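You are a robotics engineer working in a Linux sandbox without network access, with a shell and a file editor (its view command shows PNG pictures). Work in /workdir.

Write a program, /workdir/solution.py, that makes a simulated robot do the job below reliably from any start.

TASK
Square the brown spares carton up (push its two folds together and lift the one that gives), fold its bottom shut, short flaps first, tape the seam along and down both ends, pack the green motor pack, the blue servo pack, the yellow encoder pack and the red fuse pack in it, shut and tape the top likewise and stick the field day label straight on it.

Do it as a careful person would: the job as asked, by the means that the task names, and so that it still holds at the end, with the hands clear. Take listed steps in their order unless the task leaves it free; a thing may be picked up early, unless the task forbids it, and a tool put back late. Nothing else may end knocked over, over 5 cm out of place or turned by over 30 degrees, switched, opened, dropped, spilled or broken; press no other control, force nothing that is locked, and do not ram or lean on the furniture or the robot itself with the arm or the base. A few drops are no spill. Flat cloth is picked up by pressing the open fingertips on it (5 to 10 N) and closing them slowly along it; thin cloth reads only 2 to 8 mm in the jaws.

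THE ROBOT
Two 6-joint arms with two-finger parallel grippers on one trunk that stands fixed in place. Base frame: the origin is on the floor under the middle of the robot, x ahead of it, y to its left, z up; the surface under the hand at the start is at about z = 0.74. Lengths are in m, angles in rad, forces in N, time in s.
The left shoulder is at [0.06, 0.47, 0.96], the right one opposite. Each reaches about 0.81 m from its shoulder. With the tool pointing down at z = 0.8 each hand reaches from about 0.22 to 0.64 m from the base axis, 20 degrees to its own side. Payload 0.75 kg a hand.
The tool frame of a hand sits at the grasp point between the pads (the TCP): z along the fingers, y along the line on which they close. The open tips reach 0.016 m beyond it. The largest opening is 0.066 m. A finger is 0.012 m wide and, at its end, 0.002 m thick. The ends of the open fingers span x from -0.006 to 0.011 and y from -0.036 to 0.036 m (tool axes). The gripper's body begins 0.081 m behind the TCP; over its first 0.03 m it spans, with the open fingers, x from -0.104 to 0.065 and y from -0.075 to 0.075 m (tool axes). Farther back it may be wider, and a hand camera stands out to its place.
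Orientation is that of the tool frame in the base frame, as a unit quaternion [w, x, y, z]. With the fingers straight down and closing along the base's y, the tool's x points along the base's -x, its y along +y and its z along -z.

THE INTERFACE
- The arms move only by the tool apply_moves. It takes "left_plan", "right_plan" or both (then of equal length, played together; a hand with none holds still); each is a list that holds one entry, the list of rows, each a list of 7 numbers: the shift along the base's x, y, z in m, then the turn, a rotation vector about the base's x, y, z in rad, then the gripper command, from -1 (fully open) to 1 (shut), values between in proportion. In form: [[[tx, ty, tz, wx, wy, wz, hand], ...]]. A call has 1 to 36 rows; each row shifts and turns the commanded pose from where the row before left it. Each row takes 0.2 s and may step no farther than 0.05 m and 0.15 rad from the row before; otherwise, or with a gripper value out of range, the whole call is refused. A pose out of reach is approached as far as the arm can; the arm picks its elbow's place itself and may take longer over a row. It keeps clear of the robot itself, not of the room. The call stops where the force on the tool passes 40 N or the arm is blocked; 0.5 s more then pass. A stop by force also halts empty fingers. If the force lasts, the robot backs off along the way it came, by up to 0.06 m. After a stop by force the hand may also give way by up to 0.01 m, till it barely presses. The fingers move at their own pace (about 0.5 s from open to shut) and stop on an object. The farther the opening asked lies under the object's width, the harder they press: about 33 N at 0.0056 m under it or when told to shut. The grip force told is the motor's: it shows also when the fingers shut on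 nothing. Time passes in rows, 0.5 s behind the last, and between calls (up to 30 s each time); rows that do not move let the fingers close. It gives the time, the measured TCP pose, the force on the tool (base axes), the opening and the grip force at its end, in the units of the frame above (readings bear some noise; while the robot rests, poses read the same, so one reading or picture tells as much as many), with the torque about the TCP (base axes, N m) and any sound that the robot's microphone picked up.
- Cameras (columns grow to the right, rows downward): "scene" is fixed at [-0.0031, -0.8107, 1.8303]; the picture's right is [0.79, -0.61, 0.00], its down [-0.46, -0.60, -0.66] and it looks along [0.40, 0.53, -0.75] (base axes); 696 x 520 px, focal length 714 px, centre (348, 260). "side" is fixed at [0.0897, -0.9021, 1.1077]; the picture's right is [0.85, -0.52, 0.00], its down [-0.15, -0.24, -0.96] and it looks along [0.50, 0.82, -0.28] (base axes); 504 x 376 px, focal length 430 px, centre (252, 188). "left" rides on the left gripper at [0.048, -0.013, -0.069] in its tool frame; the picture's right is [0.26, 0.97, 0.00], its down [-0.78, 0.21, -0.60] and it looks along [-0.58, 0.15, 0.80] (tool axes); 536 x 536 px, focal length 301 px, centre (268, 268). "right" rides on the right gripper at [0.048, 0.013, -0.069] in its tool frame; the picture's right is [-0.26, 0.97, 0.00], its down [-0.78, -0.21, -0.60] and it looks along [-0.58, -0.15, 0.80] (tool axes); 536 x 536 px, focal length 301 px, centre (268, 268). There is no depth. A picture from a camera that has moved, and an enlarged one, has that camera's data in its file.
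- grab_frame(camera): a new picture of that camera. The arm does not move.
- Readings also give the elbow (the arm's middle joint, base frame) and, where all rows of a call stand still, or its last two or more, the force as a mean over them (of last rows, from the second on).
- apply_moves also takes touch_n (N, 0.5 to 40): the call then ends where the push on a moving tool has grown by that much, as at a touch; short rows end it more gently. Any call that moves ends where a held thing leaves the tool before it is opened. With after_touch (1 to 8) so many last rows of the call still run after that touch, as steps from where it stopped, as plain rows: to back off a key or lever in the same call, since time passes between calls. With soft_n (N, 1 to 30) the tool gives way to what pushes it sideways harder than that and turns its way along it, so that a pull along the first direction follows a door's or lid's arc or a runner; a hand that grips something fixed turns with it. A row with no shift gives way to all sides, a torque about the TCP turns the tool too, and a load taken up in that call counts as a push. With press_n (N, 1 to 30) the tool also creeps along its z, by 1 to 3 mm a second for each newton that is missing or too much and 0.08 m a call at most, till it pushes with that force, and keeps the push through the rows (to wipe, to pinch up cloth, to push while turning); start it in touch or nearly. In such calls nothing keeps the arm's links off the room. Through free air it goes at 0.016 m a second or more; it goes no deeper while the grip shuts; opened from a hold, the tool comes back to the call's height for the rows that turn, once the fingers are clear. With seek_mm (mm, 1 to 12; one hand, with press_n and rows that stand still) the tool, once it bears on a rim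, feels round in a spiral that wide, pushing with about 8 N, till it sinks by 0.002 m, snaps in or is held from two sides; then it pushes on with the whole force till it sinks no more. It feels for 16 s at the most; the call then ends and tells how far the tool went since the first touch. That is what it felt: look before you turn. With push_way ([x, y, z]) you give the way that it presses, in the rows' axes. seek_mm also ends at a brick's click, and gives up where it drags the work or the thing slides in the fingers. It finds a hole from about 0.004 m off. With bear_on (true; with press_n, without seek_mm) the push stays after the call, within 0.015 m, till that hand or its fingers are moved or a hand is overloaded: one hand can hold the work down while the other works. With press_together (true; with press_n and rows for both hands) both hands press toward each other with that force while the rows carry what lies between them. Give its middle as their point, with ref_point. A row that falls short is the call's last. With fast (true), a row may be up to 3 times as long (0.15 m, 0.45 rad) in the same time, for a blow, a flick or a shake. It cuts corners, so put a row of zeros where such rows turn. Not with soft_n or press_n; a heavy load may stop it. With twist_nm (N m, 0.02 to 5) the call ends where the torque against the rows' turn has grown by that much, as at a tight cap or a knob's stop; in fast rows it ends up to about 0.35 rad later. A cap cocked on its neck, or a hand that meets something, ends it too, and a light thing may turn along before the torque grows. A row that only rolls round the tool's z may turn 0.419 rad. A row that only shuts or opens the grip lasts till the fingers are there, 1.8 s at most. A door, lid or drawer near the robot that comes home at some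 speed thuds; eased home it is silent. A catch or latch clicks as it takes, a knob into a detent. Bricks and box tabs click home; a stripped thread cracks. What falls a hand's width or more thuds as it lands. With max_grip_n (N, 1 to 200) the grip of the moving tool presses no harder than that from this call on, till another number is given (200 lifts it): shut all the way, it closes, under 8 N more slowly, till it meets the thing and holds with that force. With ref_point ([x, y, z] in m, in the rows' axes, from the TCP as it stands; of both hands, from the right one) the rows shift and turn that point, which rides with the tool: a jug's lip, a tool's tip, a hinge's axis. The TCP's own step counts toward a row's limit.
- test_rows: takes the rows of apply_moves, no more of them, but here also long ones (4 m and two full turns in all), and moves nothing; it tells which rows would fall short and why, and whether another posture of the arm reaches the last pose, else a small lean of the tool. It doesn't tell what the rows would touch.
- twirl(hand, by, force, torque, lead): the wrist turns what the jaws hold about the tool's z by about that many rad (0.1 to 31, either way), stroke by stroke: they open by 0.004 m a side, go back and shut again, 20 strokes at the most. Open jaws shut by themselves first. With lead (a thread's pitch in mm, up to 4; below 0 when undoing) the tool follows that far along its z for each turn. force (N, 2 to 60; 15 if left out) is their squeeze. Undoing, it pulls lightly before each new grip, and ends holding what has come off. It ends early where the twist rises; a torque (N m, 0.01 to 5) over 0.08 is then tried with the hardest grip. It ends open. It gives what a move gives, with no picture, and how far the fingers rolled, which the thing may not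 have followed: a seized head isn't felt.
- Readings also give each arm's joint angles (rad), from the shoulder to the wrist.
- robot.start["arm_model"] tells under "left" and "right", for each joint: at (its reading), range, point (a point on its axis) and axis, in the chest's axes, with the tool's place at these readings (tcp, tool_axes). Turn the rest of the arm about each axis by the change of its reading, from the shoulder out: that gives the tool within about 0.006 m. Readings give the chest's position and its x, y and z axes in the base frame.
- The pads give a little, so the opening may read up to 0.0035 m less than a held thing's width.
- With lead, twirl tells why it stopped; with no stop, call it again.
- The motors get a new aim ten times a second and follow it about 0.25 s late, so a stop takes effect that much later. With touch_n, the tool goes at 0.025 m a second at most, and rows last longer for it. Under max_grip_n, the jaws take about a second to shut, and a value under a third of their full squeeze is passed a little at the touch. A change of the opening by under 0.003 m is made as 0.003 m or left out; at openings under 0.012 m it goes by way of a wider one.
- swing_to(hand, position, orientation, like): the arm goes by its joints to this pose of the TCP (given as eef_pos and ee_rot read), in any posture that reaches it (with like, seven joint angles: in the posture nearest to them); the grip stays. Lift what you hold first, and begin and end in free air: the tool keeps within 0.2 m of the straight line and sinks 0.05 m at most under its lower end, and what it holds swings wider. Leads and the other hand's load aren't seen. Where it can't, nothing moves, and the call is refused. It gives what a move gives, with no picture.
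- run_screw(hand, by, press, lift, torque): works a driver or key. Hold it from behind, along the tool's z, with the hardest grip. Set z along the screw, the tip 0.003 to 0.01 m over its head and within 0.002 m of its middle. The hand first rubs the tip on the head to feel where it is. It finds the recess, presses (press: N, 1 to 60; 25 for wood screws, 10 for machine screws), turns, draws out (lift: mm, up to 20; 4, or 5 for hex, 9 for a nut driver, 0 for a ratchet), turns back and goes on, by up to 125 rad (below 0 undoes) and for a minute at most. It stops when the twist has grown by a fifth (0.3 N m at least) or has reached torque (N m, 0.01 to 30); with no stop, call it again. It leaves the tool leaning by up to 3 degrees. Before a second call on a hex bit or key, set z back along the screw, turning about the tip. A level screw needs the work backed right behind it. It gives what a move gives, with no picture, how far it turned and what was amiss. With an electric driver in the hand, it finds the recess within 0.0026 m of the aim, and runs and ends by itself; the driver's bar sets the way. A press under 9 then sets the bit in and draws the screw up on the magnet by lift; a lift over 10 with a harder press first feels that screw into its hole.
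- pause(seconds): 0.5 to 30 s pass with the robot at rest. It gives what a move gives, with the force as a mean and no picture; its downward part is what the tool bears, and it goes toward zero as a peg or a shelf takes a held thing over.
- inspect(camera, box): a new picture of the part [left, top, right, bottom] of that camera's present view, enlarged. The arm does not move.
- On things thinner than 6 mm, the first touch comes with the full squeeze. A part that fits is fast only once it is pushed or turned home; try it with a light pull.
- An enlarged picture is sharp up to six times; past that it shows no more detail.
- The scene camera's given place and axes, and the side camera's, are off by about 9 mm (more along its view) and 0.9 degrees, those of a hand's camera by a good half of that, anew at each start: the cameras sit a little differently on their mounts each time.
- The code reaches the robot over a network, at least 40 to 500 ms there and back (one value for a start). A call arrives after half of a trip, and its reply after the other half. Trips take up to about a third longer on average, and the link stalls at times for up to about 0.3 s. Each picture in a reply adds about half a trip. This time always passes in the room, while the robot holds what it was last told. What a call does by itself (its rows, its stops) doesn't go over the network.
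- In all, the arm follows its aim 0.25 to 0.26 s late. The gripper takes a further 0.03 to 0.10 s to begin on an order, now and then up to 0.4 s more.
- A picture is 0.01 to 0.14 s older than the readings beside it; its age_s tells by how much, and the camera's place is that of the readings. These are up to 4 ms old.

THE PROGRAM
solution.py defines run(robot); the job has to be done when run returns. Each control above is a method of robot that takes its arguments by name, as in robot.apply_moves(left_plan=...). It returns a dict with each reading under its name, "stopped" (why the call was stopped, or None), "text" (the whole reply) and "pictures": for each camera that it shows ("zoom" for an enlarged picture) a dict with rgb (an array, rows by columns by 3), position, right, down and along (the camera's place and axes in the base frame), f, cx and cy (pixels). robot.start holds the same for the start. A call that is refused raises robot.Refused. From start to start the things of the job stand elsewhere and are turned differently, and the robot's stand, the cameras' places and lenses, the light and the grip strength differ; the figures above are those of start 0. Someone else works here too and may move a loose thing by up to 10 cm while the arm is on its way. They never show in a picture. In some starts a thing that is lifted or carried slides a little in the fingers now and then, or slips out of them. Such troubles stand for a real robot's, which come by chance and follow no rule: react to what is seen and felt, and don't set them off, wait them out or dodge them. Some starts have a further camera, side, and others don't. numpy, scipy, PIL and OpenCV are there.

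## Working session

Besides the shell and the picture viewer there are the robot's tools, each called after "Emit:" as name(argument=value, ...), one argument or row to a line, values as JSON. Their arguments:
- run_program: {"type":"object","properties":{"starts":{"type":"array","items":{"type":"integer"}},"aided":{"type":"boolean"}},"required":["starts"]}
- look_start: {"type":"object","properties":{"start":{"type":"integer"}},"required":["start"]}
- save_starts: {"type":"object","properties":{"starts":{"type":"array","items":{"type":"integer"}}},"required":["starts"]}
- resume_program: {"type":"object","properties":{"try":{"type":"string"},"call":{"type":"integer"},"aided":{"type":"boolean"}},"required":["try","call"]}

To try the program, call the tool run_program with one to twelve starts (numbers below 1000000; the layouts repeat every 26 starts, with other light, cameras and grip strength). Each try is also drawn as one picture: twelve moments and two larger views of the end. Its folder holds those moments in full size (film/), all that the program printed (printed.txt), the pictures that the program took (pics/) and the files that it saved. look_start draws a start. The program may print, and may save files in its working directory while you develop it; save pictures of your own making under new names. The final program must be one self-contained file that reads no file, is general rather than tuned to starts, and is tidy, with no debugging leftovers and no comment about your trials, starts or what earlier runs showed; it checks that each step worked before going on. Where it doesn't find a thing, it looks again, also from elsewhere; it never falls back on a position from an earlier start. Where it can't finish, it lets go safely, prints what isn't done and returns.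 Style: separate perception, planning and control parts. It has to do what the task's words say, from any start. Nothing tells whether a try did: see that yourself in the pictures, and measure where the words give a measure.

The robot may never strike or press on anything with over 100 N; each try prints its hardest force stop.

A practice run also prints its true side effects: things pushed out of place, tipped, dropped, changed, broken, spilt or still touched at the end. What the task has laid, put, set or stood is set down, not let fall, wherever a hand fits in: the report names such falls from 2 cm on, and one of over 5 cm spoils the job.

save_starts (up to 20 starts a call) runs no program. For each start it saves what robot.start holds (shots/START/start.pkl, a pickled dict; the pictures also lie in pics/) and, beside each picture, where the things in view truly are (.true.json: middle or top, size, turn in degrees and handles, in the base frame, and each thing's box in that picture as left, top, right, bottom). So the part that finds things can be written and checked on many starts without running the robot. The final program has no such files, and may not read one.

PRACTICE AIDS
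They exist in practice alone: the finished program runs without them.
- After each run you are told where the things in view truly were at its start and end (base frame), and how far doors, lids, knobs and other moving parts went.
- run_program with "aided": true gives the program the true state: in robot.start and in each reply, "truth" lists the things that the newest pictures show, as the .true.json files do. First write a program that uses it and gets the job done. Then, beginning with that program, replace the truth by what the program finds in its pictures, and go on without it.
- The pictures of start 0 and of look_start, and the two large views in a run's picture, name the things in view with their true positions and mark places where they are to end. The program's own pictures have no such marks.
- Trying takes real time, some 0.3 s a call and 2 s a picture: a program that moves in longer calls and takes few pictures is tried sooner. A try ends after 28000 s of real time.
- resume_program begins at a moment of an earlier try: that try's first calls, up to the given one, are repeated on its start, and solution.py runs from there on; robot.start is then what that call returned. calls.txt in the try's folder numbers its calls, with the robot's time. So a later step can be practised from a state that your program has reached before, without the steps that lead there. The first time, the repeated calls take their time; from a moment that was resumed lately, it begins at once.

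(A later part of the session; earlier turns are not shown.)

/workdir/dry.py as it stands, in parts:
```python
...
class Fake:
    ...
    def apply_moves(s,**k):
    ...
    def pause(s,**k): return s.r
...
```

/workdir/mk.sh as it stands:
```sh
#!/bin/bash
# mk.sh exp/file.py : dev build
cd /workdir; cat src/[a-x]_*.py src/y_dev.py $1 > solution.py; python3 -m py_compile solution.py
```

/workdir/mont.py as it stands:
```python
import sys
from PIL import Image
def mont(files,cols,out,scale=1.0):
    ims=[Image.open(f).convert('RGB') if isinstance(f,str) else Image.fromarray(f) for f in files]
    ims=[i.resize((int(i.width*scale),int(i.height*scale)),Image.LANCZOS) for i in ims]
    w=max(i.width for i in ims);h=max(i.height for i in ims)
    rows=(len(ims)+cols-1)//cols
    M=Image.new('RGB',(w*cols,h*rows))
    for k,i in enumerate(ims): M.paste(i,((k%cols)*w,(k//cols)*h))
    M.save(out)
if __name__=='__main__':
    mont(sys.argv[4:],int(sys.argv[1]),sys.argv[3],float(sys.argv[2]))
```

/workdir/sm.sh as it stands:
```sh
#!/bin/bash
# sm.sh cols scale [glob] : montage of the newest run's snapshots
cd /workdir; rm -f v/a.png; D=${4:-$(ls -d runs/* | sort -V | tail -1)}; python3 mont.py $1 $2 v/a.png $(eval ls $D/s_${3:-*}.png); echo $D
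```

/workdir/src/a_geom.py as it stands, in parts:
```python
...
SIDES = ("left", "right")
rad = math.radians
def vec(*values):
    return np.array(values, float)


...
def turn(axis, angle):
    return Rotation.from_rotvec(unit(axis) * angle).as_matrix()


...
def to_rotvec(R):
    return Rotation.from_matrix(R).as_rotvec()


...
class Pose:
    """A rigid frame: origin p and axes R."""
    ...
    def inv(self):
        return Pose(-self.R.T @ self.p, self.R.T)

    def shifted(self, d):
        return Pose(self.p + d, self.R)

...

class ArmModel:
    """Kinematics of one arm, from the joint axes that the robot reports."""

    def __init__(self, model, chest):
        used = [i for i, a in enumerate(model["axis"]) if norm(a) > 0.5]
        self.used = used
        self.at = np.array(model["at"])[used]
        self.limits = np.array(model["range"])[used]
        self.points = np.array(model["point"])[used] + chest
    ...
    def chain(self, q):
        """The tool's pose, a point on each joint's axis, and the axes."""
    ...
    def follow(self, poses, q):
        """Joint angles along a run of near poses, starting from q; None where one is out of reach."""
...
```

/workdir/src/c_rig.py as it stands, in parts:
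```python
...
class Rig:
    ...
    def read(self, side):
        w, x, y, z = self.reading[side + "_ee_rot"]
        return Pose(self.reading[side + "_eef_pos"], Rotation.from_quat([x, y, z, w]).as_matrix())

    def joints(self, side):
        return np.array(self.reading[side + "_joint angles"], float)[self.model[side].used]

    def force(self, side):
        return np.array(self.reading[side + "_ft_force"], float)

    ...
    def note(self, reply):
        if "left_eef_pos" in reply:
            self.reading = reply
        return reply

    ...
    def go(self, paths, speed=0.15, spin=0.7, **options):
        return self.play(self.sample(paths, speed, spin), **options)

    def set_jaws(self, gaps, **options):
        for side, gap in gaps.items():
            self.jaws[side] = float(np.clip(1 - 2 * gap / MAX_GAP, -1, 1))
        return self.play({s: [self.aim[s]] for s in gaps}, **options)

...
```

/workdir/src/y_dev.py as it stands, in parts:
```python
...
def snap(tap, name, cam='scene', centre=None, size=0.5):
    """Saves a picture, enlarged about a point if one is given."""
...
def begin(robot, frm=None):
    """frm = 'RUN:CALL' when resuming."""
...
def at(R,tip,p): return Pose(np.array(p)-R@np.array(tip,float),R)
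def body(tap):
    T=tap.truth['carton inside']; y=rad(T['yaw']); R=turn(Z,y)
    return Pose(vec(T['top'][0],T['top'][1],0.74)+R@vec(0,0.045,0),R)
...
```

View /workdir/v/a.png

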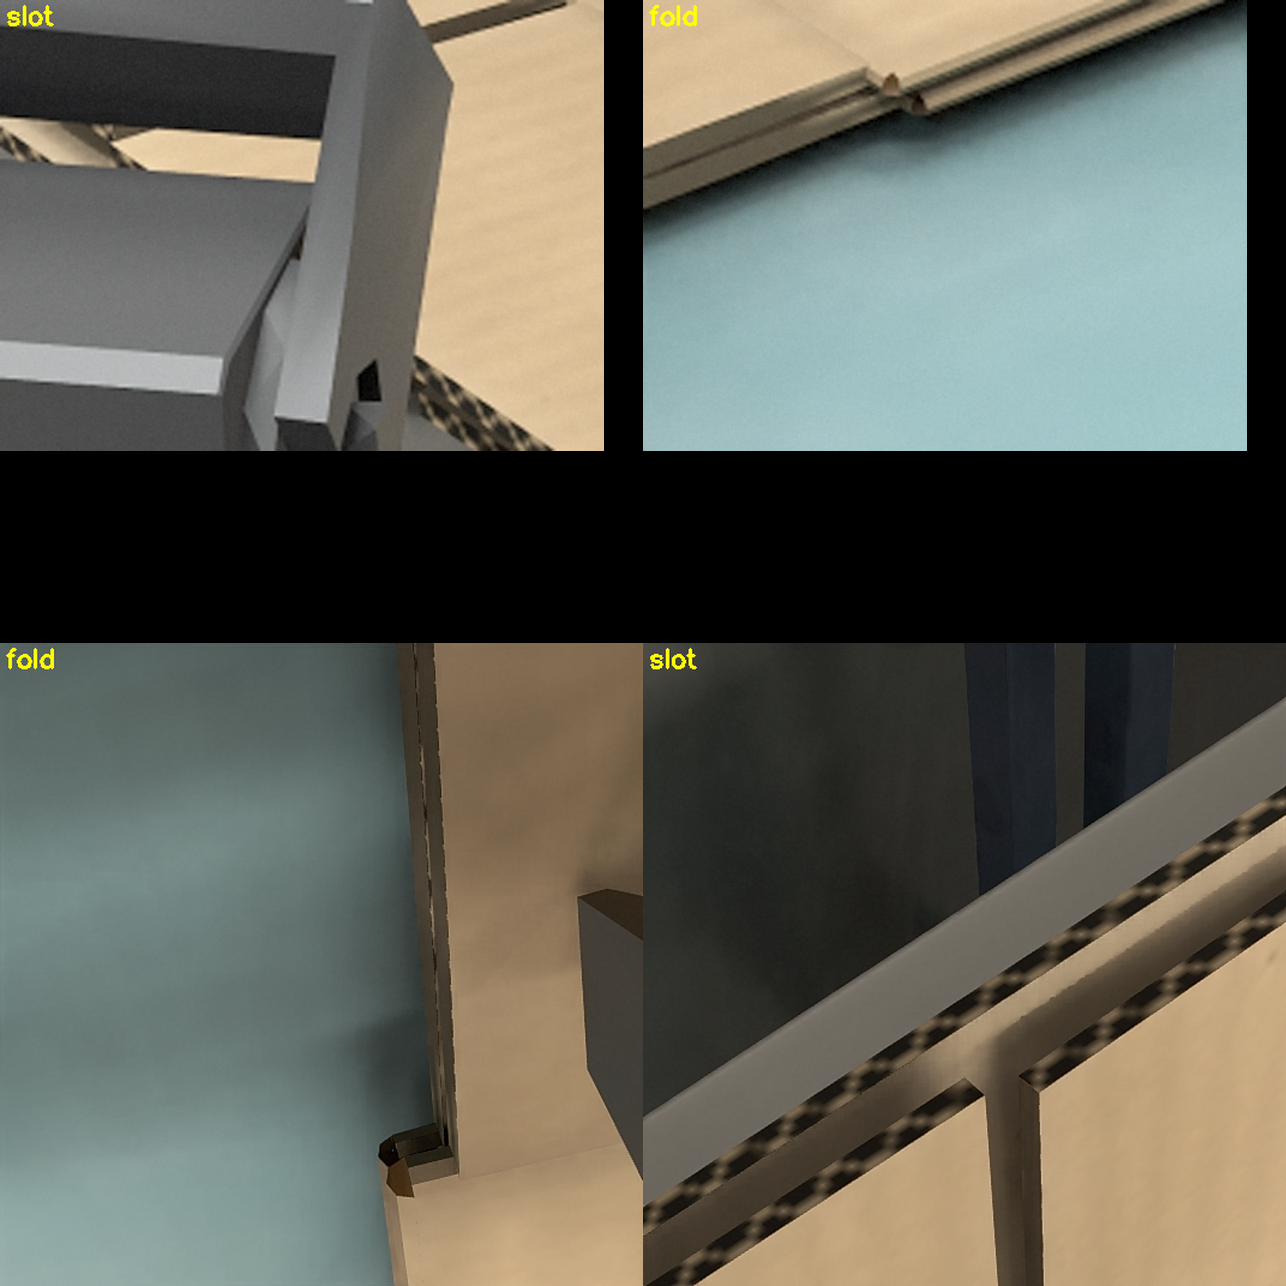

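```bash
cd /workdir && cat > exp/e11.py <<'E'
def run(robot):
    tap,rig=begin(robot,'017:71'); tip=vec(0,0,0.016); dry=robot.start.get('dry')
    B=body(tap); e=B.R[:,0]; ang=lambda: tap.truth['carton left wall']['now']
    def st(tag):
        print(tag,(B.inv()(rig.read('left')(tip))*1000).round(),(B.inv()(rig.read('right')(tip))*1000).round(),rig.force('left').round(),rig.force('right').round(),ang(),tap.truth['carton inside']['top'],tap.n)
    def push(F,l,r,n=8):
        o=tap.apply_moves(left_plan=[[list(np.array(l)/n)+[0,0,0,1]]*n],right_plan=[[list(np.array(r)/n)+[0,0,0,1]]*n],press_together=True,press_n=F); rig.note(o)
        st('%d %s'%(F,r)); 
        if o['stopped']: print(o['stopped'])
    push(12,(-0.008,0,0),(-0.004,0,0.004))
    snap(tap,'push','side',B((0.25,0,0.01)),0.08)
    push(12,(0,0,0),(0,0,0.012))
    for F in (16,20,24,28):
        push(F,(-0.011,0,0),(-0.006,0,0.004))
        if ang()>4: break
    snap(tap,'push','side',B((0.25,0,0.02)),0.12); snap(tap,'push','scene',B((-0.11,0,0.01)),0.15)
E
./mk.sh exp/e11.py && python3 dry.py 017:71
```

```text
dry ok, t=118
```

Emit:
resume_program(
  try="017_start25",
  call=71,
  aided=true,
)

```text
start 25: the program ran to its end; ended at 118 s after 9 calls; force stops 0; side effects: sp carton is still touched; sp carton right is still touched; picture: runs/019_start25/film.png
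truly, at the start (base frame, m): green motor pack middle [0.439, 0.077, 0.76], turned -136.0 degrees; brown spares carton inside top [0.475, -0.175, 0.818], turned -90.0 degrees; blue servo pack middle [0.533, 0.196, 0.757], turned -100.0 degrees; yellow encoder pack middle [0.448, 0.231, 0.759], turned -25.0 degrees; red fuse pack middle [0.541, 0.092, 0.752], turned -51.0 degrees; field day label middle [0.625, 0.07, 0.815], turned -90.0 degrees; brown spares carton left bottom flap middle [0.435, -0.14, 0.748], turned to 0.0 degrees (shut 90.0, open 0.0); brown spares carton front bottom flap middle [0.431, -0.175, 0.742], turned to 0.0 degrees (shut 90.0, open 0.0); brown spares carton left wall middle [0.52, -0.14, 0.748], turned to 2.0 degrees (shut 90.0, open 0.0); brown spares carton back bottom flap middle [0.431, -0.325, 0.751], turned to 0.0 degrees (shut 90.0, open 0.0); brown spares carton right bottom flap middle [0.435, -0.36, 0.744], turned to -0.0 degrees (shut 90.0, open 0.0); brown spares carton back wall middle [0.52, -0.325, 0.751], turned to 178.0 degrees (shut 90.0, open 0.0); brown spares carton left top flap middle [0.605, -0.14, 0.748], turned to 0.0 degrees (shut 90.0, open 0.0); brown spares carton front top flap middle [0.609, -0.175, 0.742], turned to 0.0 degrees (shut 90.0, open 0.0); brown spares carton right wall middle [0.52, -0.36, 0.744], turned to 2.0 degrees (shut 90.0, open 0.0)
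truly, at the end (base frame, m): brown spares carton middle [0.472, -0.042, 0.744], turned -94.0 degrees; green motor pack middle [0.42, 0.34, 0.76], turned -177.0 degrees; brown spares carton inside top [0.427, -0.038, 0.82], turned -94.0 degrees; blue servo pack middle [0.498, 0.378, 0.774], turned -173.0 degrees; yellow encoder pack middle [0.402, 0.409, 0.759], turned 1.0 degrees; red fuse pack middle [0.516, 0.284, 0.752], turned 6.0 degrees; field day label middle [0.625, 0.07, 0.815], turned -90.0 degrees; brown spares carton right wall middle [0.46, -0.227, 0.75], turned to 2.0 degrees (shut 90.0, open 0.0); brown spares carton left wall middle [0.474, -0.007, 0.75], turned to 2.0 degrees (shut 90.0, open 0.0); brown spares carton left top flap middle [0.559, -0.012, 0.75], turned to 0.0 degrees (shut 90.0, open 0.0); brown spares carton right top flap middle [0.545, -0.232, 0.75], turned to -0.0 degrees (shut 90.0, open 0.0); brown spares carton back wall middle [0.462, -0.191, 0.755], turned to 178.0 degrees (shut 90.0, open 0.0); brown spares carton right bottom flap middle [0.375, -0.221, 0.749], turned to -0.0 degrees (shut 90.0, open 0.0); brown spares carton left bottom flap middle [0.389, -0.001, 0.749], turned to 0.0 degrees (shut 90.0, open 0.0); brown spares carton front top flap middle [0.56, -0.047, 0.745], turned to 0.1 degrees (shut 90.0, open 0.0); brown spares carton back top flap middle [0.551, -0.197, 0.756], turned to 0.0 degrees (shut 90.0, open 0.0)
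truly, parts that move: brown spares carton left bottom flap turns from 90 (shut) to 0 (open) degrees: 0 at the start, 0 to 0 on the way, 0 at the end; brown spares carton front bottom flap turns from 90 (shut) to 0 (open) degrees: 0 at the start, 0 to 0 on the way, 0 at the end; brown spares carton left wall turns from 90 (shut) to 0 (open) degrees: 2 at the start, 2 to 2 on the way, 2 at the end; brown spares carton back bottom flap turns from 90 (shut) to 0 (open) degrees: 0 at the start, 0 to 0 on the way, 0 at the end; brown spares carton right bottom flap turns from 90 (shut) to 0 (open) degrees: -0 at the start, -0 to -0 on the way, -0 at the end; brown spares carton back wall turns from 90 (shut) to 0 (open) degrees: 178 at the start, 178 to 178 on the way, 178 at the end; brown spares carton left top flap turns from 90 (shut) to 0 (open) degrees: 0 at the start, 0 to 0 on the way, 0 at the end; brown spares carton front top flap turns from 90 (shut) to 0 (open) degrees: 0 at the start, 0 to 0.1 on the way, 0.1 at the end
12 (-0.004, 0, 0.004) [-109.   13.   -4.] [255.   7.   4.] [-4. 12. 12.] [  2. -10.   1.] 2.0 [0.401, -0.036, 0.819] 72
12 (0, 0, 0.012) [-107.   17.   -4.] [256.   7.   9.] [-4. 15. 10.] [  4. -13.  -3.] 2.0 [0.403, -0.035, 0.82] 74
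16 (-0.006, 0, 0.004) [-106.   20.   -4.] [257.   5.  12.] [-0. 16. 11.] [  4. -16.  -4.] 2.0 [0.405, -0.035, 0.821] 75
20 (-0.006, 0, 0.004) [-105.   21.   -4.] [257.   5.  13.] [ 1. 20. 13.] [  3. -21.  -4.] 2.0 [0.406, -0.035, 0.821] 76
24 (-0.006, 0, 0.004) [-105.   21.   -4.] [257.   5.  14.] [-2.  2.  2.] [-1. -0.  0.] 2.0 [0.406, -0.035, 0.822] 77
stopped in row 5 (left hand): the arm was blocked (hand on something outside); the commanded pose is now the measured one
28 (-0.006, 0, 0.004) [-101.   46.   -4.] [260.  18.  11.] [-5. 22.  7.] [ -3. -19.   1.] 2.0 [0.426, -0.038, 0.82] 78
```

```bash
cd /workdir && ./sm.sh 3 0.8
```

```text
runs/019_start25
```

View /workdir/v/a.png

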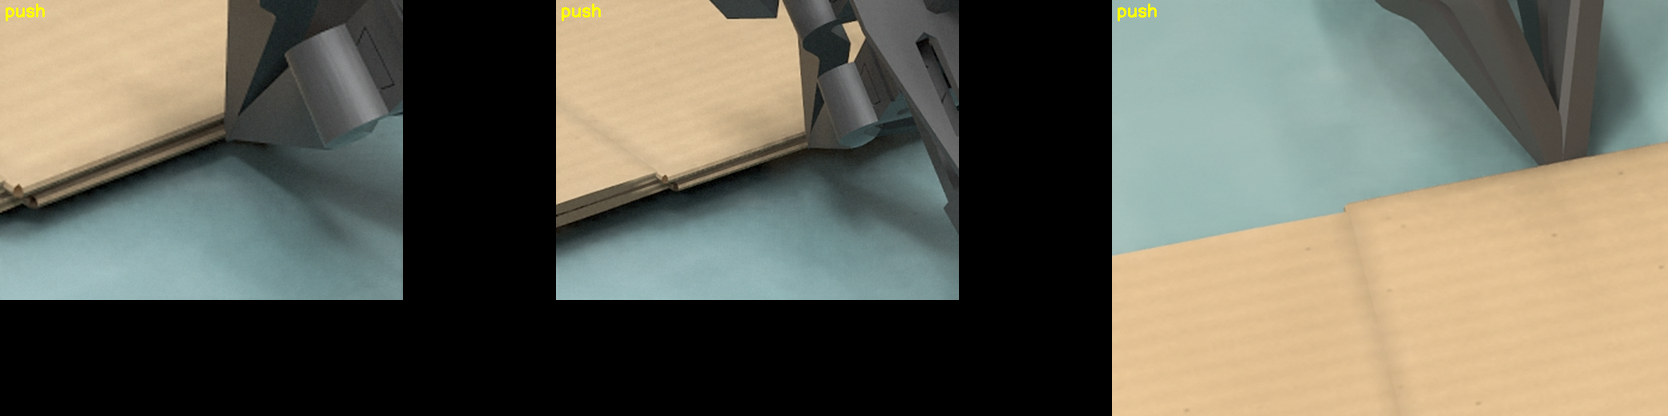

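```bash
cd /workdir && cat > exp/e11.py <<'E'
def run(robot):
    tap,rig=begin(robot,'017:70'); tip=vec(0,0,0.016); dry=robot.start.get('dry')
    B=body(tap); e=B.R[:,0]; ang=lambda: tap.truth['carton left wall']['now']
    def st(tag):
        print(tag,(B.inv()(rig.read('left')(tip))*1000).round(),(B.inv()(rig.read('right')(tip))*1000).round(),rig.force('left').round(),rig.force('right').round(),ang(),tap.truth['carton inside']['top'],tap.n)
    def push(F,l,r,n=8):
        o=tap.apply_moves(left_plan=[[list(np.array(l)/n)+[0,0,0,1]]*n],right_plan=[[list(np.array(r)/n)+[0,0,0,1]]*n],press_together=True,press_n=F); rig.note(o)
        st('%d %s'%(F,r)); 
        if o['stopped']: print(o['stopped'])
    rig.go({'right':rig.aim['right'].shifted(Z*0.008)},speed=0.03); st('up')
    push(8,(0,0,0),(0,0,0),12)
    snap(tap,'push','side',B((0.255,0,0.01)),0.05)
    push(12,(-0.008,0,0),(-0.004,0,0.004))
    push(12,(0,0,0),(0,0,0.012))
    snap(tap,'push','side',B((0.255,0,0.015)),0.05)
    for F in (16,20,20):
        push(F,(-0.011,0,0),(-0.006,0,0.006))
        if ang()>4: break
    snap(tap,'push','side',B((0.25,0,0.02)),0.08); snap(tap,'push','scene',B((-0.11,0,0.01)),0.15)
E
./mk.sh exp/e11.py && python3 dry.py 017:70
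```

```text
dry ok, t=117
```

Emit:
resume_program(
  try="017_start25",
  call=70,
  aided=true,
)

```text
start 25: the program ran to its end; ended at 113 s after 9 calls; force stops 0; side effects: sp carton is still touched; sp carton right is still touched; sp carton back is still touched; picture: runs/020_start25/film.png
truly, at the start (base frame, m): green motor pack middle [0.439, 0.077, 0.76], turned -136.0 degrees; brown spares carton inside top [0.475, -0.175, 0.818], turned -90.0 degrees; blue servo pack middle [0.533, 0.196, 0.757], turned -100.0 degrees; yellow encoder pack middle [0.448, 0.231, 0.759], turned -25.0 degrees; red fuse pack middle [0.541, 0.092, 0.752], turned -51.0 degrees; field day label middle [0.625, 0.07, 0.815], turned -90.0 degrees; brown spares carton left bottom flap middle [0.435, -0.14, 0.748], turned to 0.0 degrees (shut 90.0, open 0.0); brown spares carton front bottom flap middle [0.431, -0.175, 0.742], turned to 0.0 degrees (shut 90.0, open 0.0); brown spares carton left wall middle [0.52, -0.14, 0.748], turned to 2.0 degrees (shut 90.0, open 0.0); brown spares carton back bottom flap middle [0.431, -0.325, 0.751], turned to 0.0 degrees (shut 90.0, open 0.0); brown spares carton right bottom flap middle [0.435, -0.36, 0.744], turned to -0.0 degrees (shut 90.0, open 0.0); brown spares carton back wall middle [0.52, -0.325, 0.751], turned to 178.0 degrees (shut 90.0, open 0.0); brown spares carton left top flap middle [0.605, -0.14, 0.748], turned to 0.0 degrees (shut 90.0, open 0.0); brown spares carton front top flap middle [0.609, -0.175, 0.742], turned to 0.0 degrees (shut 90.0, open 0.0); brown spares carton right wall middle [0.52, -0.36, 0.744], turned to 2.0 degrees (shut 90.0, open 0.0)
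truly, at the end (base frame, m): brown spares carton middle [0.45, -0.038, 0.742], turned -90.0 degrees; green motor pack middle [0.42, 0.34, 0.76], turned -177.0 degrees; brown spares carton inside top [0.406, -0.039, 0.819], turned -90.0 degrees; blue servo pack middle [0.498, 0.378, 0.774], turned -173.0 degrees; yellow encoder pack middle [0.402, 0.409, 0.759], turned 1.0 degrees; red fuse pack middle [0.516, 0.284, 0.752], turned 6.0 degrees; field day label middle [0.625, 0.07, 0.815], turned -90.0 degrees; brown spares carton left wall middle [0.451, -0.002, 0.757], turned to 8.2 degrees (shut 90.0, open 0.0); brown spares carton right wall middle [0.45, -0.223, 0.752], turned to 8.2 degrees (shut 90.0, open 0.0); brown spares carton left top flap middle [0.535, -0.002, 0.757], turned to 0.0 degrees (shut 90.0, open 0.0); brown spares carton right top flap middle [0.535, -0.223, 0.752], turned to -0.0 degrees (shut 90.0, open 0.0); brown spares carton back wall middle [0.45, -0.187, 0.767], turned to 171.8 degrees (shut 90.0, open 0.0); brown spares carton right bottom flap middle [0.365, -0.223, 0.752], turned to -0.0 degrees (shut 90.0, open 0.0); brown spares carton left bottom flap middle [0.366, -0.002, 0.757], turned to 0.0 degrees (shut 90.0, open 0.0); brown spares carton front top flap middle [0.539, -0.038, 0.742], turned to 0.1 degrees (shut 90.0, open 0.0); brown spares carton back top flap middle [0.539, -0.187, 0.767], turned to 0.0 degrees (shut 90.0, open 0.0)
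truly, parts that move: brown spares carton left bottom flap turns from 90 (shut) to 0 (open) degrees: 0 at the start, 0 to 0 on the way, 0 at the end; brown spares carton front bottom flap turns from 90 (shut) to 0 (open) degrees: 0 at the start, 0 to 0 on the way, 0 at the end; brown spares carton left wall turns from 90 (shut) to 0 (open) degrees: 2 at the start, 2 to 8.2 on the way, 8.2 at the end; brown spares carton back bottom flap turns from 90 (shut) to 0 (open) degrees: 0 at the start, 0 to 0 on the way, 0 at the end; brown spares carton right bottom flap turns from 90 (shut) to 0 (open) degrees: -0 at the start, -0 to -0 on the way, -0 at the end; brown spares carton back wall turns from 90 (shut) to 0 (open) degrees: 178 at the start, 171.8 to 178 on the way, 171.8 at the end; brown spares carton left top flap turns from 90 (shut) to 0 (open) degrees: 0 at the start, 0 to 0 on the way, 0 at the end; brown spares carton front top flap turns from 90 (shut) to 0 (open) degrees: 0 at the start, 0 to 0.1 on the way, 0.1 at the end
up [-127.   -5.   -4.] [276.  -1.   6.] [-7.  6. 10.] [ 1.  1. -2.] 2.0 [0.397, -0.036, 0.818] 71
8 (0, 0, 0) [-113.    6.   -4.] [254.  -2.   7.] [-4.  8.  9.] [-2. -1. -0.] 2.0 [0.397, -0.035, 0.819] 72
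12 (-0.004, 0, 0.004) [-109.   12.   -4.] [255.   4.   6.] [-4. 12. 11.] [ 3. -9. -0.] 2.0 [0.402, -0.037, 0.819] 74
12 (0, 0, 0.012) [-107.   15.   -4.] [256.   8.  17.] [-5. 16. 11.] [  3. -11.  -3.] 6.2 [0.405, -0.038, 0.819] 75
16 (-0.006, 0, 0.006) [-105.   17.   -4.] [256.   6.  22.] [-1. 16. 11.] [  4. -15.  -3.] 8.2 [0.406, -0.039, 0.819] 77
```

```bash
cd /workdir && ./sm.sh 4 0.8
```

```text
runs/020_start25
```

View /workdir/v/a.png

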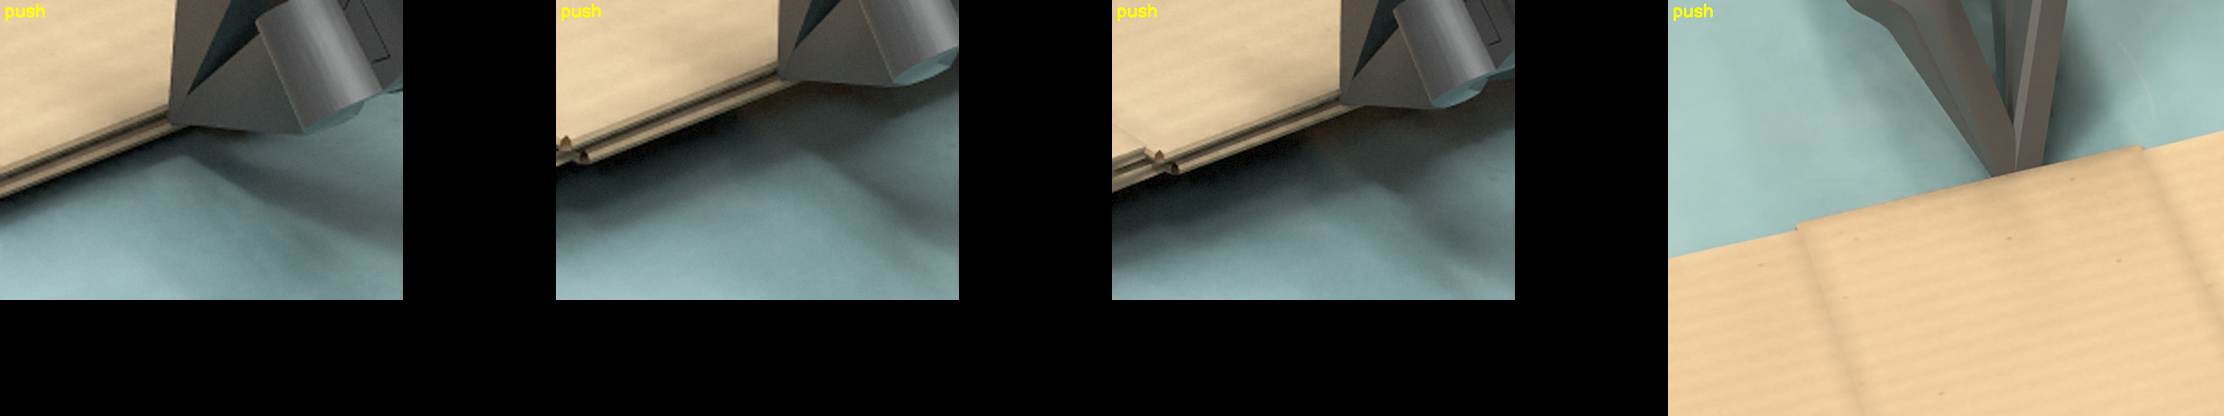

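```bash
cd /workdir && cat > fit2.py <<'E'
import pickle,json,glob,sys
exec(open('src/a_geom.py').read())
np.set_printoptions(precision=1,suppress=True,linewidth=170)
for d in sys.argv[1:]:
    d=glob.glob('runs/%s*'%d)[0]; first=pickle.load(open(d+'/first.pkl','rb'))
    M={h:ArmModel(first['arm_model'][h],np.array(first['chest position'])) for h in SIDES}
    for h in SIDES:
        m=M[h]; prev=np.array(first[h+'_joint angles'])[m.used]; A=[]
        for r in map(json.loads,open(d+'/recs.jsonl')):
            if r['call']!='apply_moves': continue
            q=np.array(r['read'][h+'_joint angles'])[m.used]
            w,x,y,z=r['read'][h+'_ee_rot']; P=Pose(r['read'][h+'_eef_pos'],Rotation.from_quat([x,y,z,w]).as_matrix())
            q0=m.follow([P],q)[0]; qc=m.follow([Pose(*r['aim'][h][:2])],q)[0]
            T,pts,ax=m.chain(q); F=np.array(r['read'][h+'_ft_force']); Mo=np.array(r['read'][h+'_moment'])
            tau=np.array([a@(np.cross(T.p-p,F)+Mo) for p,a in zip(pts,ax)])
            A.append(np.r_[qc-q,tau,qc-prev,q0-q]); prev=qc
        A=np.array(A); print(d,h,'fk mismatch',np.abs(A[:,18:]).max(0)*1000)
        for j in range(6):
            o=np.argsort(A[:,12+j])
            if '-v' in sys.argv or (h=='left' and 'start25' in d):
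                print(' j',j,'mv ',(A[o,12+j]*100).round().astype(int)); print('     err',(A[o,j]*1000).round().astype(int)); print('     tau',(A[o,6+j]*100).round().astype(int))
E
python3 fit2.py 014_start25 014_start4
```

```text
runs/014_start25 left fk mismatch [2.9 1.8 4.1 2.5 3.2 4.4]
 j 0 mv  [-96 -85 -73 -64 -53 -44 -29 -27 -27 -26 -22 -14  -9   1   8  16  29  34  43  51  53  65  66  77  97 156]
     err [-17  -9  -1  -2  -4 -14 -21   0   4   1  34 -12   7   4   5  -9   2   3  -8  20  -5  10  -1  -6  18  17]
     tau [-28 -22  22  92  10 -11  15  -8 -49   8   4   8  -6 -61  12 -19 -10  84 -21   9 -14  -6 -23   7   6 -32]
 j 1 mv  [-101  -90  -78  -47  -32  -29  -27  -26  -24  -15  -12  -11   -8   -2    6    7   14   30   33   42   44   45   46   62   65   78]
     err [  1  -4  -3   3 -10 -11  -8   0  25 -14   7 -13  -6  -1  22   8  19  27  -2  26   8  16  16  17  12  24]
     tau [ 21  -3   8   7   2   5  85  19  16 101   3 -35  50  37 -60  67 -55 -29  49 -43   5 -20  28 -53 105  40]
 j 2 mv  [-115 -113  -69  -57  -49  -43  -41  -31  -10   -7   -4   -4    4    6    7   11   15   19   21   23   56   56   72   85   95  127]
     err [-12 -17   7 -28  -1  -3  13 -15 -17  -9  11  12   3   5  11  -1  14  -6  12  17   6  30  23  23  11  23]
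     tau [ 182   95   98  132   66  131  158  118   69   61   85   60   10  -72  -63  -33  -84 -117 -175  -74 -131  -93  -89  -96  -47  -42]
 j 3 mv  [-183 -170 -145 -107  -69  -63  -42  -40  -39  -35  -34  -30  -11   -8    6   35   49   50   63   75  101  108  120  141  153  163]
     err [-47  18 -25 -20   7  14  10  25 -68 -64  20  -1  25  19  -1 -14 -55  47   8  56  22  17  24   6  22 107]
     tau [  9 -13  -2  -1 -17   1 -11   8 -10   0   5 -10  -5   7   5 -15  19   3  10  14   7  13 -26  18  29 -19]
 j 4 mv  [-97 -83 -73 -47 -47 -42 -41 -34 -23 -17 -13 -10 -10   5   9  13  17  20  28  38  42  50  63  69  75  86]
     err [-12 -26  14 -14  37 -16  -4 -11 -47 -16 -13  -1 -15   0   8  -7   7  10   5  12 -29 -30  19   1 -11  13]
     tau [-69 -32  30 -55  17 -47  12 -46 -56 -53 -99  69  72  67 -47  57 -68   3 -96  84   8  90  59  93 -11  -9]
 j 5 mv  [-161 -156 -154 -138 -124 -120 -112  -61  -57  -29  -22  -16    6   28   40   47   49   65   72   84   90  110  111  153  162  163]
     err [  60   75   64  -54   24    6   65  -18   -8  -22  -24  -22  -61  -22  -10   26 -112  -18   11  -20  -47  -25  -26   -8    0  -26]
     tau [-5  1  5 -2 -3  2  6  4 -2  1  3  0  2  0  3 -4 -4  2 -5  0 -2  0 -4  1 -1 -2]
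runs/014_start25 right fk mismatch [2.2 2.1 2.8 4.  3.3 4.9]
runs/014_start4 left fk mismatch [2.5 1.7 4.9 7.6 2.6 5.3]
runs/014_start4 right fk mismatch [2.6 2.6 4.3 3.3 2.9 3.4]
```

```bash
cd /workdir && cat > fit3.py <<'E'
import pickle,json,glob,sys
exec(open('src/a_geom.py').read())
np.set_printoptions(precision=1,suppress=True,linewidth=170)
for d in sys.argv[1:]:
    d=glob.glob('runs/%s*'%d)[0]; first=pickle.load(open(d+'/first.pkl','rb'))
    M={h:ArmModel(first['arm_model'][h],np.array(first['chest position'])) for h in SIDES}
    for h in SIDES[:1]:
        m=M[h]; prev=np.array(first[h+'_joint angles'])[m.used]; A=[]
        for r in map(json.loads,open(d+'/recs.jsonl')):
            if r['call']!='apply_moves': continue
            q=np.array(r['read'][h+'_joint angles'])[m.used]
            w,x,y,z=r['read'][h+'_ee_rot']; P=Pose(r['read'][h+'_eef_pos'],Rotation.from_quat([x,y,z,w]).as_matrix())
            A=Pose(*r['aim'][h][:2]); qc=m.follow([A],q)[0]
            print(((P.p-A.p)*1000).round().astype(int),np.degrees(to_rotvec(P.R@A.R.T)),((q-qc)*1000).round().astype(int),(qc-prev),qc); prev=qc
E
python3 fit3.py 014_start25 014_start4
```

```text
[ 1  2 -7] [ 0.4  2.  -0.5] [-17  10  -6  68  12 -65] [ 1.6 -0.3  0.6 -0.4 -1.  -1.1] [ 0.9  0.1  1.8 -0.4  0.6 -1.8]
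[1 0 5] [ 1.2 -1.2  0.4] [  4 -19 -11 -22 -13  26] [-0.5  0.1  0.1  1.5  0.9  1.6] [ 0.3  0.2  1.9  1.1  1.4 -0.2]
[-4  0  2] [-0.9  0.8  0.1] [-7 -8  3 20 15 -6] [-0.1  0.1 -0.4 -1.1 -0.1 -1.2] [ 0.3  0.3  1.4  0.1  1.3 -1.4]
[0 0 4] [1.3 1.  0.1] [  9 -25 -11 -17  -8  47] [-0.8 -0.2  0.9  1.1  0.1  0.9] [-0.6  0.1  2.4  1.2  1.4 -0.5]
[-2  0  3] [0.3 0.7 1.5] [ -3 -16  17   1 -12  24] [ 0.3  0.4 -1.1 -0.3  0.4 -0.2] [-0.3  0.5  1.2  0.9  1.8 -0.7]
[2 0 5] [ 0.6 -0.1  0.2] [  8   4 -23 -14  14  18] [ 0.4 -0.9  0.8 -0.6 -0.5  0.7] [ 0.2 -0.4  2.1  0.2  1.3 -0. ]
[-2  2  2] [ 1.1  1.8 -0.3] [  -5  -17  -12 -107  -14  112] [ 0.1  0.6 -0.   1.6 -0.7  0.5] [0.3 0.2 2.1 1.9 0.6 0.5]
[ 0  2 -7] [1.7 0.7 0.9] [  5  14   1 -18  11  22] [ 0.5 -0.2 -0.5 -1.7  0.8 -0.2] [0.8 0.1 1.6 0.2 1.3 0.3]
[-1  1  4] [ 1.7  1.2 -0.1] [ 14  11 -30 -25  47  20] [-0.4 -0.3  0.6 -0.1 -0.2  0.8] [ 0.3 -0.2  2.1  0.   1.1  1.2]
[1 2 3] [ 1.1 -0.1  0.9] [  9  -7 -14 -47  11  54] [ 0.2 -0.1  0.1  0.5 -0.3 -1.4] [ 0.5 -0.3  2.3  0.5  0.8 -0.2]
[-3  0  1] [ 1.4  1.2 -0.3] [ 21   6 -11 -25  29  25] [-0.3 -0.1 -0.  -0.4  0.4  1.1] [ 0.2 -0.4  2.2  0.1  1.2  0.9]
[2 3 4] [ 0.4  1.3 -0.4] [-18 -26  -3  47 -37 -64] [ 1.   0.4  0.  -1.8 -0.5 -1.5] [ 1.2  0.   2.3 -1.7  0.7 -0.7]
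[-3  2  0] [0.6 1.9 0.1] [ -4  -8  -7  55   7 -60] [-0.3  0.4 -0.7  0.5  0.1 -1.6] [ 0.9  0.5  1.6 -1.2  0.9 -2.3]
[-1  1 -2] [ 0.4  0.  -0.2] [ 1  0  6 -6 -5  0] [-0.7 -0.3  0.2  1.4  0.3  1.6] [ 0.2  0.2  1.8  0.2  1.1 -0.7]
[1 1 5] [ 0.8 -0.6  1. ] [  0 -22   1  -8 -10  22] [-0.3  0.1  0.1  0.6  0.2 -0.3] [-0.1  0.3  1.9  0.8  1.3 -0.9]
[-2  2 -7] [0.5 1.2 0.3] [ -2   8   9 -10   4  10] [ 0.3 -0.3 -0.1 -0.4 -0.4  0.4] [ 0.2 -0.   1.8  0.4  0.9 -0.5]
[-3 -1  2] [ 1.3  1.  -0.4] [ 12   2 -13 -20  30   8] [-0.1  0.3 -0.4 -0.3  0.5  1.5] [0.  0.3 1.4 0.1 1.4 1. ]
[ 1  0 -2] [ 1.3 -0.   0.4] [  6  13 -12 -19  13  18] [ 0.8 -0.1  0.2 -0.1 -0.1 -0.6] [0.8 0.2 1.6 0.  1.3 0.4]
[0 0 4] [ 1.4  1.1 -0.1] [ 17  -3 -23 -56  16  61] [-1.  -0.5  0.7  0.8 -0.4  0.1] [-0.1 -0.3  2.3  0.8  0.9  0.4]
[-2  2  2] [ 0.4 -0.2  0.4] [  1 -12  12  -7  -1   8] [ 0.7  0.7 -1.2 -0.7  0.7 -0.6] [ 0.5  0.4  1.2  0.1  1.6 -0.1]
[0 2 5] [-0.9  0.9 -0.3] [-34  -1 -23  64  26 -75] [-0.2 -1.   1.3 -0.3 -0.8 -1.6] [ 0.3 -0.6  2.5 -0.3  0.7 -1.7]
[-2  8  1] [-0.   0.3 -0.4] [-10 -24  28  14   0 -26] [ 0.6  0.8 -0.6  0.3  0.   0.5] [ 0.9  0.2  1.9  0.1  0.8 -1.2]
[-4  2  1] [ 1.8 -0.1  0.3] [  2 -27  17 -24 -19  26] [-0.6  0.3 -0.1  1.2  0.6  1.1] [ 0.3  0.5  1.8  1.3  1.4 -0.1]
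[1 1 3] [-0.5  1.1  0.1] [-20   3 -17  25  16 -24] [ 0.5 -0.8  0.2 -1.4 -0.2 -1.2] [ 0.8 -0.3  2.  -0.2  1.2 -1.4]
[-4  3  1] [ 0.1  0.1 -0.5] [ -1 -16  15   1   1 -11] [-0.3  0.5 -0.3  0.1 -0.1  0.7] [ 0.5  0.1  1.7 -0.1  1.1 -0.6]
[ 4  3 -2] [ 1.2 -0.2  0.9] [ -4   1  -5 -22  -7  22] [ 0.  -0.   0.1  1.   0.2  0.3] [ 0.6  0.1  1.8  0.9  1.3 -0.4]
[0 1 6] [1.1 1.9 0.9] [   5  -10  -38  167   44 -164] [-0.2 -1.   1.8 -1.3 -1.3 -2.1] [ 0.7 -0.4  2.6 -1.3  0.4 -1.1]
[-1 -1  8] [-0.   2.1 -0.1] [  -1  -43  -28  131  -61 -145] [-0.2  0.3 -0.  -0.8  0.2  1.3] [ 0.5 -0.1  2.6 -2.1  0.7  0.2]
[-1  2  1] [-0.2  1.1 -0.3] [-15   3  -8  16  19 -24] [-0.  -0.3 -0.5  2.   0.7 -0.1] [ 0.5 -0.4  2.1 -0.1  1.3  0.1]
[-4  1  3] [-0.1  1.9  0. ] [ -3   6 -19  10  46  -3] [-0.2  0.6 -0.5  0.1  0.  -1.4] [ 0.3  0.2  1.6  0.   1.3 -1.3]
[-2 -2  2] [-0.6  0.2 -0.6] [-3 -6  1  9 18 -7] [-0.1 -0.3  0.7  1.  -0.8  0.7] [ 0.2 -0.1  2.3  1.   0.6 -0.6]
[-4 -1  6] [-1.3  0.6  0. ] [ -9 -11  -3  22  22 -10] [-0.1  0.3 -0.7 -0.8  0.8  0.2] [ 0.1  0.2  1.6  0.2  1.4 -0.4]
[ 1  2 -1] [ 0.5  2.8 -0.6] [-11  26 -43 -12  69  15] [ 0.2 -0.2  0.3  0.3 -0.6 -1.5] [ 0.3 -0.   1.9  0.5  0.8 -1.9]
[-2  0  2] [ 0.2  2.5 -0.1] [ -6  14 -41  34  57 -30] [ 0.4  0.3 -0.5 -0.8  0.3  0.6] [ 0.6  0.3  1.4 -0.3  1.1 -1.3]
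[-2  0 -2] [0.5 0.2 0.1] [ 5 -2  4 -9 -6 13] [-0.2 -0.2  0.5  1.2 -0.1  1.7] [0.5 0.1 1.9 0.9 1.  0.4]
[-5  2  2] [-0.7  1.9 -0.6] [ -9  -6  -3  26  41 -18] [ 0.   0.2 -0.3 -0.5 -0.2 -1.1] [ 0.5  0.3  1.7  0.4  0.8 -0.7]
[2 0 1] [ 1.  -0.3  0.4] [  7   1 -14 -21  -5  24] [-0.1 -0.4  0.3  0.3  0.5  1.9] [ 0.3 -0.1  2.   0.7  1.3  1.2]
[-2  3 -1] [0.7 0.3 0.6] [  4  -3   6 -11  17  11] [ 0.4  0.4 -0.5 -1.3 -0.6  0.9] [ 0.8  0.3  1.5 -0.6  0.7  2.1]
[ 2 -3  1] [ 0.1 -0.3 -0.3] [  5   8 -13  -5   1   2] [-0.2 -0.3  0.3  0.5  0.2 -0.9] [ 0.6 -0.   1.9 -0.   0.9  1.1]
[0 3 1] [-0.6  0.7  0.3] [-11  -6   5  15   2  -6] [ 0.2  0.4 -0.7  0.1  0.6 -1.1] [0.8 0.4 1.1 0.1 1.5 0. ]
[-1  0  5] [0.6 0.4 0.2] [  5 -12 -14 -17  10  33] [-1.1 -0.7  1.2  0.7 -0.2  0.8] [-0.4 -0.4  2.3  0.8  1.2  0.8]
[-5  4  3] [-0.1  0.4  0.6] [ -3 -22  17 -13   7  24] [ 0.8  0.5 -0.4 -0.3 -0.9 -0.2] [0.5 0.1 2.  0.6 0.4 0.7]
[-1  0  7] [-0.2 -0.1  0.7] [  5 -24   7   7  -9  16] [-0.3  0.   0.4  1.2  0.7 -1.4] [ 0.2  0.2  2.3  1.7  1.1 -0.8]
[-4  4  0] [-0.2  0.4 -0.3] [ -8 -16  20  17   0 -18] [ 0.4  0.1 -0.8 -1.8 -0.3  1.5] [ 0.6  0.3  1.5 -0.1  0.8  0.7]
[-1 -1  5] [0.1 2.  0.6] [-13  -2 -32  55  21 -57] [ 0.6 -0.6  0.8 -0.8  0.2 -1.3] [ 1.2 -0.3  2.3 -0.9  1.  -0.6]
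[-1  2  2] [ 0.1  0.2 -0.4] [ -7  -3  -6   4  15 -16] [-0.7 -0.  -0.3  0.9  0.3  1.1] [ 0.5 -0.3  2.1 -0.   1.3  0.5]
[-2  1  2] [-0.5  2.6  0.1] [-12  20 -24  13  48  -6] [-0.4 -0.  -0.   0.1  0.1 -1.9] [ 0.1 -0.4  2.1  0.1  1.4 -1.4]
[-4  3  2] [-0.3  0.8  0.1] [ -7 -11  13   4  15   4] [ 0.2  0.7 -0.4  0.6 -0.1  1.2] [ 0.3  0.3  1.6  0.8  1.3 -0.2]
[-4  2  1] [ 0.8  2.5 -0. ] [ -6  16 -37  23  62 -16] [ 0.4  0.3 -0.5 -0.9 -0.2 -1.1] [ 0.7  0.6  1.1 -0.1  1.1 -1.2]
[ 1 -2  1] [1.2 2.  0.8] [ -4  32 -44  25  49 -20] [ 0.2 -0.9  0.9 -0.4 -0.  -0.5] [ 0.9 -0.3  2.  -0.5  1.1 -1.7]
[-2  5  0] [1.2 1.  1.8] [  5  -4  -9  50  21 -48] [ 0.2  0.7 -0.2 -1.2 -0.1  0.3] [ 1.1  0.4  1.8 -1.7  1.  -1.4]
[-1  1  5] [ 0.5  2.3 -0.8] [ -3  13 -36 -14  65  10] [-0.9 -0.8  0.6  2.  -0.1 -0.4] [ 0.2 -0.4  2.4  0.3  0.9 -1.8]
```

```bash
cd /workdir && python3 - <<'E'
s=open('src/a_geom.py').read()
s+='''
    def leaning(self, pose, q, force, point=None):
        """The pose to command so that the soft arm, held at `pose`, pushes with `force` at `point`."""
        q = self.follow([pose], q)
        if q is None:
            return pose
        _, points, axes = self.chain(q[0])
        point = pose.p if point is None else point
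        give = np.cross(point - points, force)
        return self.chain(q[0] + (give * axes).sum(1) / JOINT_STIFFNESS)[0]
'''
s=s.replace('class ArmModel:','JOINT_STIFFNESS = vec(75, 76, 108, 44, 42, 10)  # N m/rad, from the shoulder to the wrist\n\n\nclass ArmModel:')
open('src/a_geom.py','w').write(s)
s=open('src/c_rig.py').read()
s=s.replace('''    def set_jaws(''','''    def leaning(self, side, pose, force, point=None):
        return self.model[side].leaning(pose, self.joints(side), np.asarray(force, float), point)

    def set_jaws(''')
open('src/c_rig.py','w').write(s)
E
cat > exp/e12.py <<'E'
def run(robot):
    tap,rig=begin(robot,'017:70'); tip=vec(0,0,0.016); dry=robot.start.get('dry')
    B=body(tap); e=B.R[:,0]; ang=lambda: tap.truth['carton left wall']['now']
    def st(tag):
        print(tag,(B.inv()(rig.read('left')(tip))*1000).round(),(B.inv()(rig.read('right')(tip))*1000).round(),rig.force('left').round(),rig.force('right').round(),ang(),tap.truth['carton inside']['top'],tap.n)
    RL=rig.aim['left'].R; RR=rig.aim['right'].R
    def L(F): return rig.leaning('left',at(RL,tip,B((-0.110,0,-0.004))),e*F-Z*7)
    def Rr(th,F,dz=0):
        t=rad(th); R=turn(B.R[:,1],-rad(min(th,60)*0.3))@RR
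        return rig.leaning('right',at(R,tip,B((0.106+0.15*math.cos(t),0,0.003+0.15*math.sin(t)+dz))),-e*F)
    rig.go({'right':rig.aim['right'].shifted(Z*0.006)},speed=0.03); st('up')
    rig.go({'left':L(4),'right':Rr(2,3)},speed=0.04); st('touch')
    rig.go({'left':L(14),'right':Rr(2,14)},speed=0.04); st('push')
    for th,F in ((8,14),(15,10),(30,6),(50,4),(70,3),(90,3)):
        rig.go({'left':L(F),'right':Rr(th,F)},speed=0.05); st(th)
        if th in (30,90): snap(tap,'th%d'%th,'side',B((0.08,0,0.07)),0.45)
    a=rig.aim['right']
    rig.go({'right':a.shifted(e*0.08)},speed=0.06); st('free'); tap.pause(seconds=3); st('3s'); snap(tap,'free','side',B((0.08,0,0.07)),0.45)
E
./mk.sh exp/e12.py && python3 dry.py 017:70
```

```text
dry ok, t=117
```

Emit:
resume_program(
  try="017_start25",
  call=70,
  aided=true,
)

```text
start 25: the program ran to its end; ended at 121 s after 14 calls; force stops 1, the hardest at 40 N; side effects: none; picture: runs/021_start25/film.png
truly, at the start (base frame, m): green motor pack middle [0.439, 0.077, 0.76], turned -136.0 degrees; brown spares carton inside top [0.475, -0.175, 0.818], turned -90.0 degrees; blue servo pack middle [0.533, 0.196, 0.757], turned -100.0 degrees; yellow encoder pack middle [0.448, 0.231, 0.759], turned -25.0 degrees; red fuse pack middle [0.541, 0.092, 0.752], turned -51.0 degrees; field day label middle [0.625, 0.07, 0.815], turned -90.0 degrees; brown spares carton left bottom flap middle [0.435, -0.14, 0.748], turned to 0.0 degrees (shut 90.0, open 0.0); brown spares carton front bottom flap middle [0.431, -0.175, 0.742], turned to 0.0 degrees (shut 90.0, open 0.0); brown spares carton left wall middle [0.52, -0.14, 0.748], turned to 2.0 degrees (shut 90.0, open 0.0); brown spares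 carton back bottom flap middle [0.431, -0.325, 0.751], turned to 0.0 degrees (shut 90.0, open 0.0); brown spares carton right bottom flap middle [0.435, -0.36, 0.744], turned to -0.0 degrees (shut 90.0, open 0.0); brown spares carton back wall middle [0.52, -0.325, 0.751], turned to 178.0 degrees (shut 90.0, open 0.0); brown spares carton left top flap middle [0.605, -0.14, 0.748], turned to 0.0 degrees (shut 90.0, open 0.0); brown spares carton front top flap middle [0.609, -0.175, 0.742], turned to 0.0 degrees (shut 90.0, open 0.0); brown spares carton right wall middle [0.52, -0.36, 0.744], turned to 2.0 degrees (shut 90.0, open 0.0)
truly, at the end (base frame, m): brown spares carton middle [0.443, -0.034, 0.742], turned -91.0 degrees; green motor pack middle [0.42, 0.34, 0.76], turned -177.0 degrees; brown spares carton inside top [0.399, -0.034, 0.818], turned -91.0 degrees; blue servo pack middle [0.498, 0.378, 0.774], turned -173.0 degrees; yellow encoder pack middle [0.402, 0.409, 0.759], turned 1.0 degrees; red fuse pack middle [0.516, 0.284, 0.752], turned 6.0 degrees; field day label middle [0.625, 0.07, 0.815], turned -90.0 degrees; brown spares carton left wall middle [0.444, 0.014, 0.786], turned to 32.7 degrees (shut 90.0, open 0.0); brown spares carton back wall middle [0.442, -0.161, 0.827], turned to 147.3 degrees (shut 90.0, open 0.0); brown spares carton left top flap middle [0.529, 0.013, 0.786], turned to 0.0 degrees (shut 90.0, open 0.0); brown spares carton left bottom flap middle [0.359, 0.015, 0.786], turned to 0.0 degrees (shut 90.0, open 0.0); brown spares carton right wall middle [0.441, -0.209, 0.783], turned to 32.7 degrees (shut 90.0, open 0.0); brown spares carton back top flap middle [0.531, -0.162, 0.827], turned to 0.0 degrees (shut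 90.0, open 0.0); brown spares carton back bottom flap middle [0.353, -0.159, 0.827], turned to 0.0 degrees (shut 90.0, open 0.0); brown spares carton front top flap middle [0.532, -0.035, 0.742], turned to 0.1 degrees (shut 90.0, open 0.0); brown spares carton right top flap middle [0.526, -0.209, 0.782], turned to -0.0 degrees (shut 90.0, open 0.0)
truly, parts that move: brown spares carton left bottom flap turns from 90 (shut) to 0 (open) degrees: 0 at the start, 0 to 0 on the way, 0 at the end; brown spares carton front bottom flap turns from 90 (shut) to 0 (open) degrees: 0 at the start, 0 to 0.1 on the way, 0.1 at the end; brown spares carton left wall turns from 90 (shut) to 0 (open) degrees: 2 at the start, 2 to 91.6 on the way, 32.7 at the end; brown spares carton back bottom flap turns from 90 (shut) to 0 (open) degrees: 0 at the start, 0 to 0 on the way, 0 at the end; brown spares carton right bottom flap turns from 90 (shut) to 0 (open) degrees: -0 at the start, -0 to -0 on the way, -0 at the end; brown spares carton back wall turns from 90 (shut) to 0 (open) degrees: 178 at the start, 88.4 to 178 on the way, 147.3 at the end; brown spares carton left top flap turns from 90 (shut) to 0 (open) degrees: 0 at the start, 0 to 0 on the way, 0 at the end; brown spares carton front top flap turns from 90 (shut) to 0 (open) degrees: 0 at the start, 0 to 0.1 on the way, 0.1 at the end
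up [-127.   -5.   -4.] [276.  -1.   6.] [-7.  6. 10.] [-2.  1. -1.] 2.0 [0.397, -0.036, 0.818] 71
touch [-122.   -2.   -1.] [258.  -3.   5.] [ 2. -0.  0.] [-0. -0.  0.] 2.0 [0.397, -0.034, 0.818] 72
push [-113.   -5.   -3.] [251.  -6.   8.] [-13.  25.  27.] [  1. -12.  -0.] 2.6 [0.399, -0.031, 0.818] 73
8 [-112.   -5.   -4.] [250.  -2.  25.] [-11.  24.  25.] [  3. -12.  -2.] 9.3 [0.4, -0.032, 0.818] 74
15 [-112.   -5.   -4.] [249.  -2.  41.] [-9. 20. 25.] [ 4. -8. -3.] 10.7 [0.401, -0.03, 0.822] 75
30 [-112.   -5.   -4.] [246.   0.  71.] [-10.  14.  30.] [-0. -8. -2.] 10.7 [0.401, -0.023, 0.831] 76
50 [-111.   -0.   -4.] [206.   2. 112.] [-4.  8. 25.] [-0. -3. -1.] 48.9 [0.401, -0.033, 0.818] 78
70 [-111.   -0.   -4.] [158.   2. 143.] [-3.  7. 24.] [-3. -4. -1.] 71.3 [0.4, -0.034, 0.82] 79
90 [-111.   -0.   -4.] [105.   1. 155.] [-4.  6. 25.] [-3. -4.  0.] 91.6 [0.399, -0.033, 0.822] 80
free [-111.   -0.   -4.] [179.  -0. 148.] [-4.  7. 26.] [ 4.  2. -1.] 32.8 [0.399, -0.034, 0.818] 82
3s [-111.   -0.   -4.] [179.  -0. 148.] [-4.  7. 26.] [ 4.  2. -1.] 32.7 [0.399, -0.034, 0.818] 83
```

```bash
cd /workdir && ./sm.sh 3 1
```

```text
runs/021_start25
```

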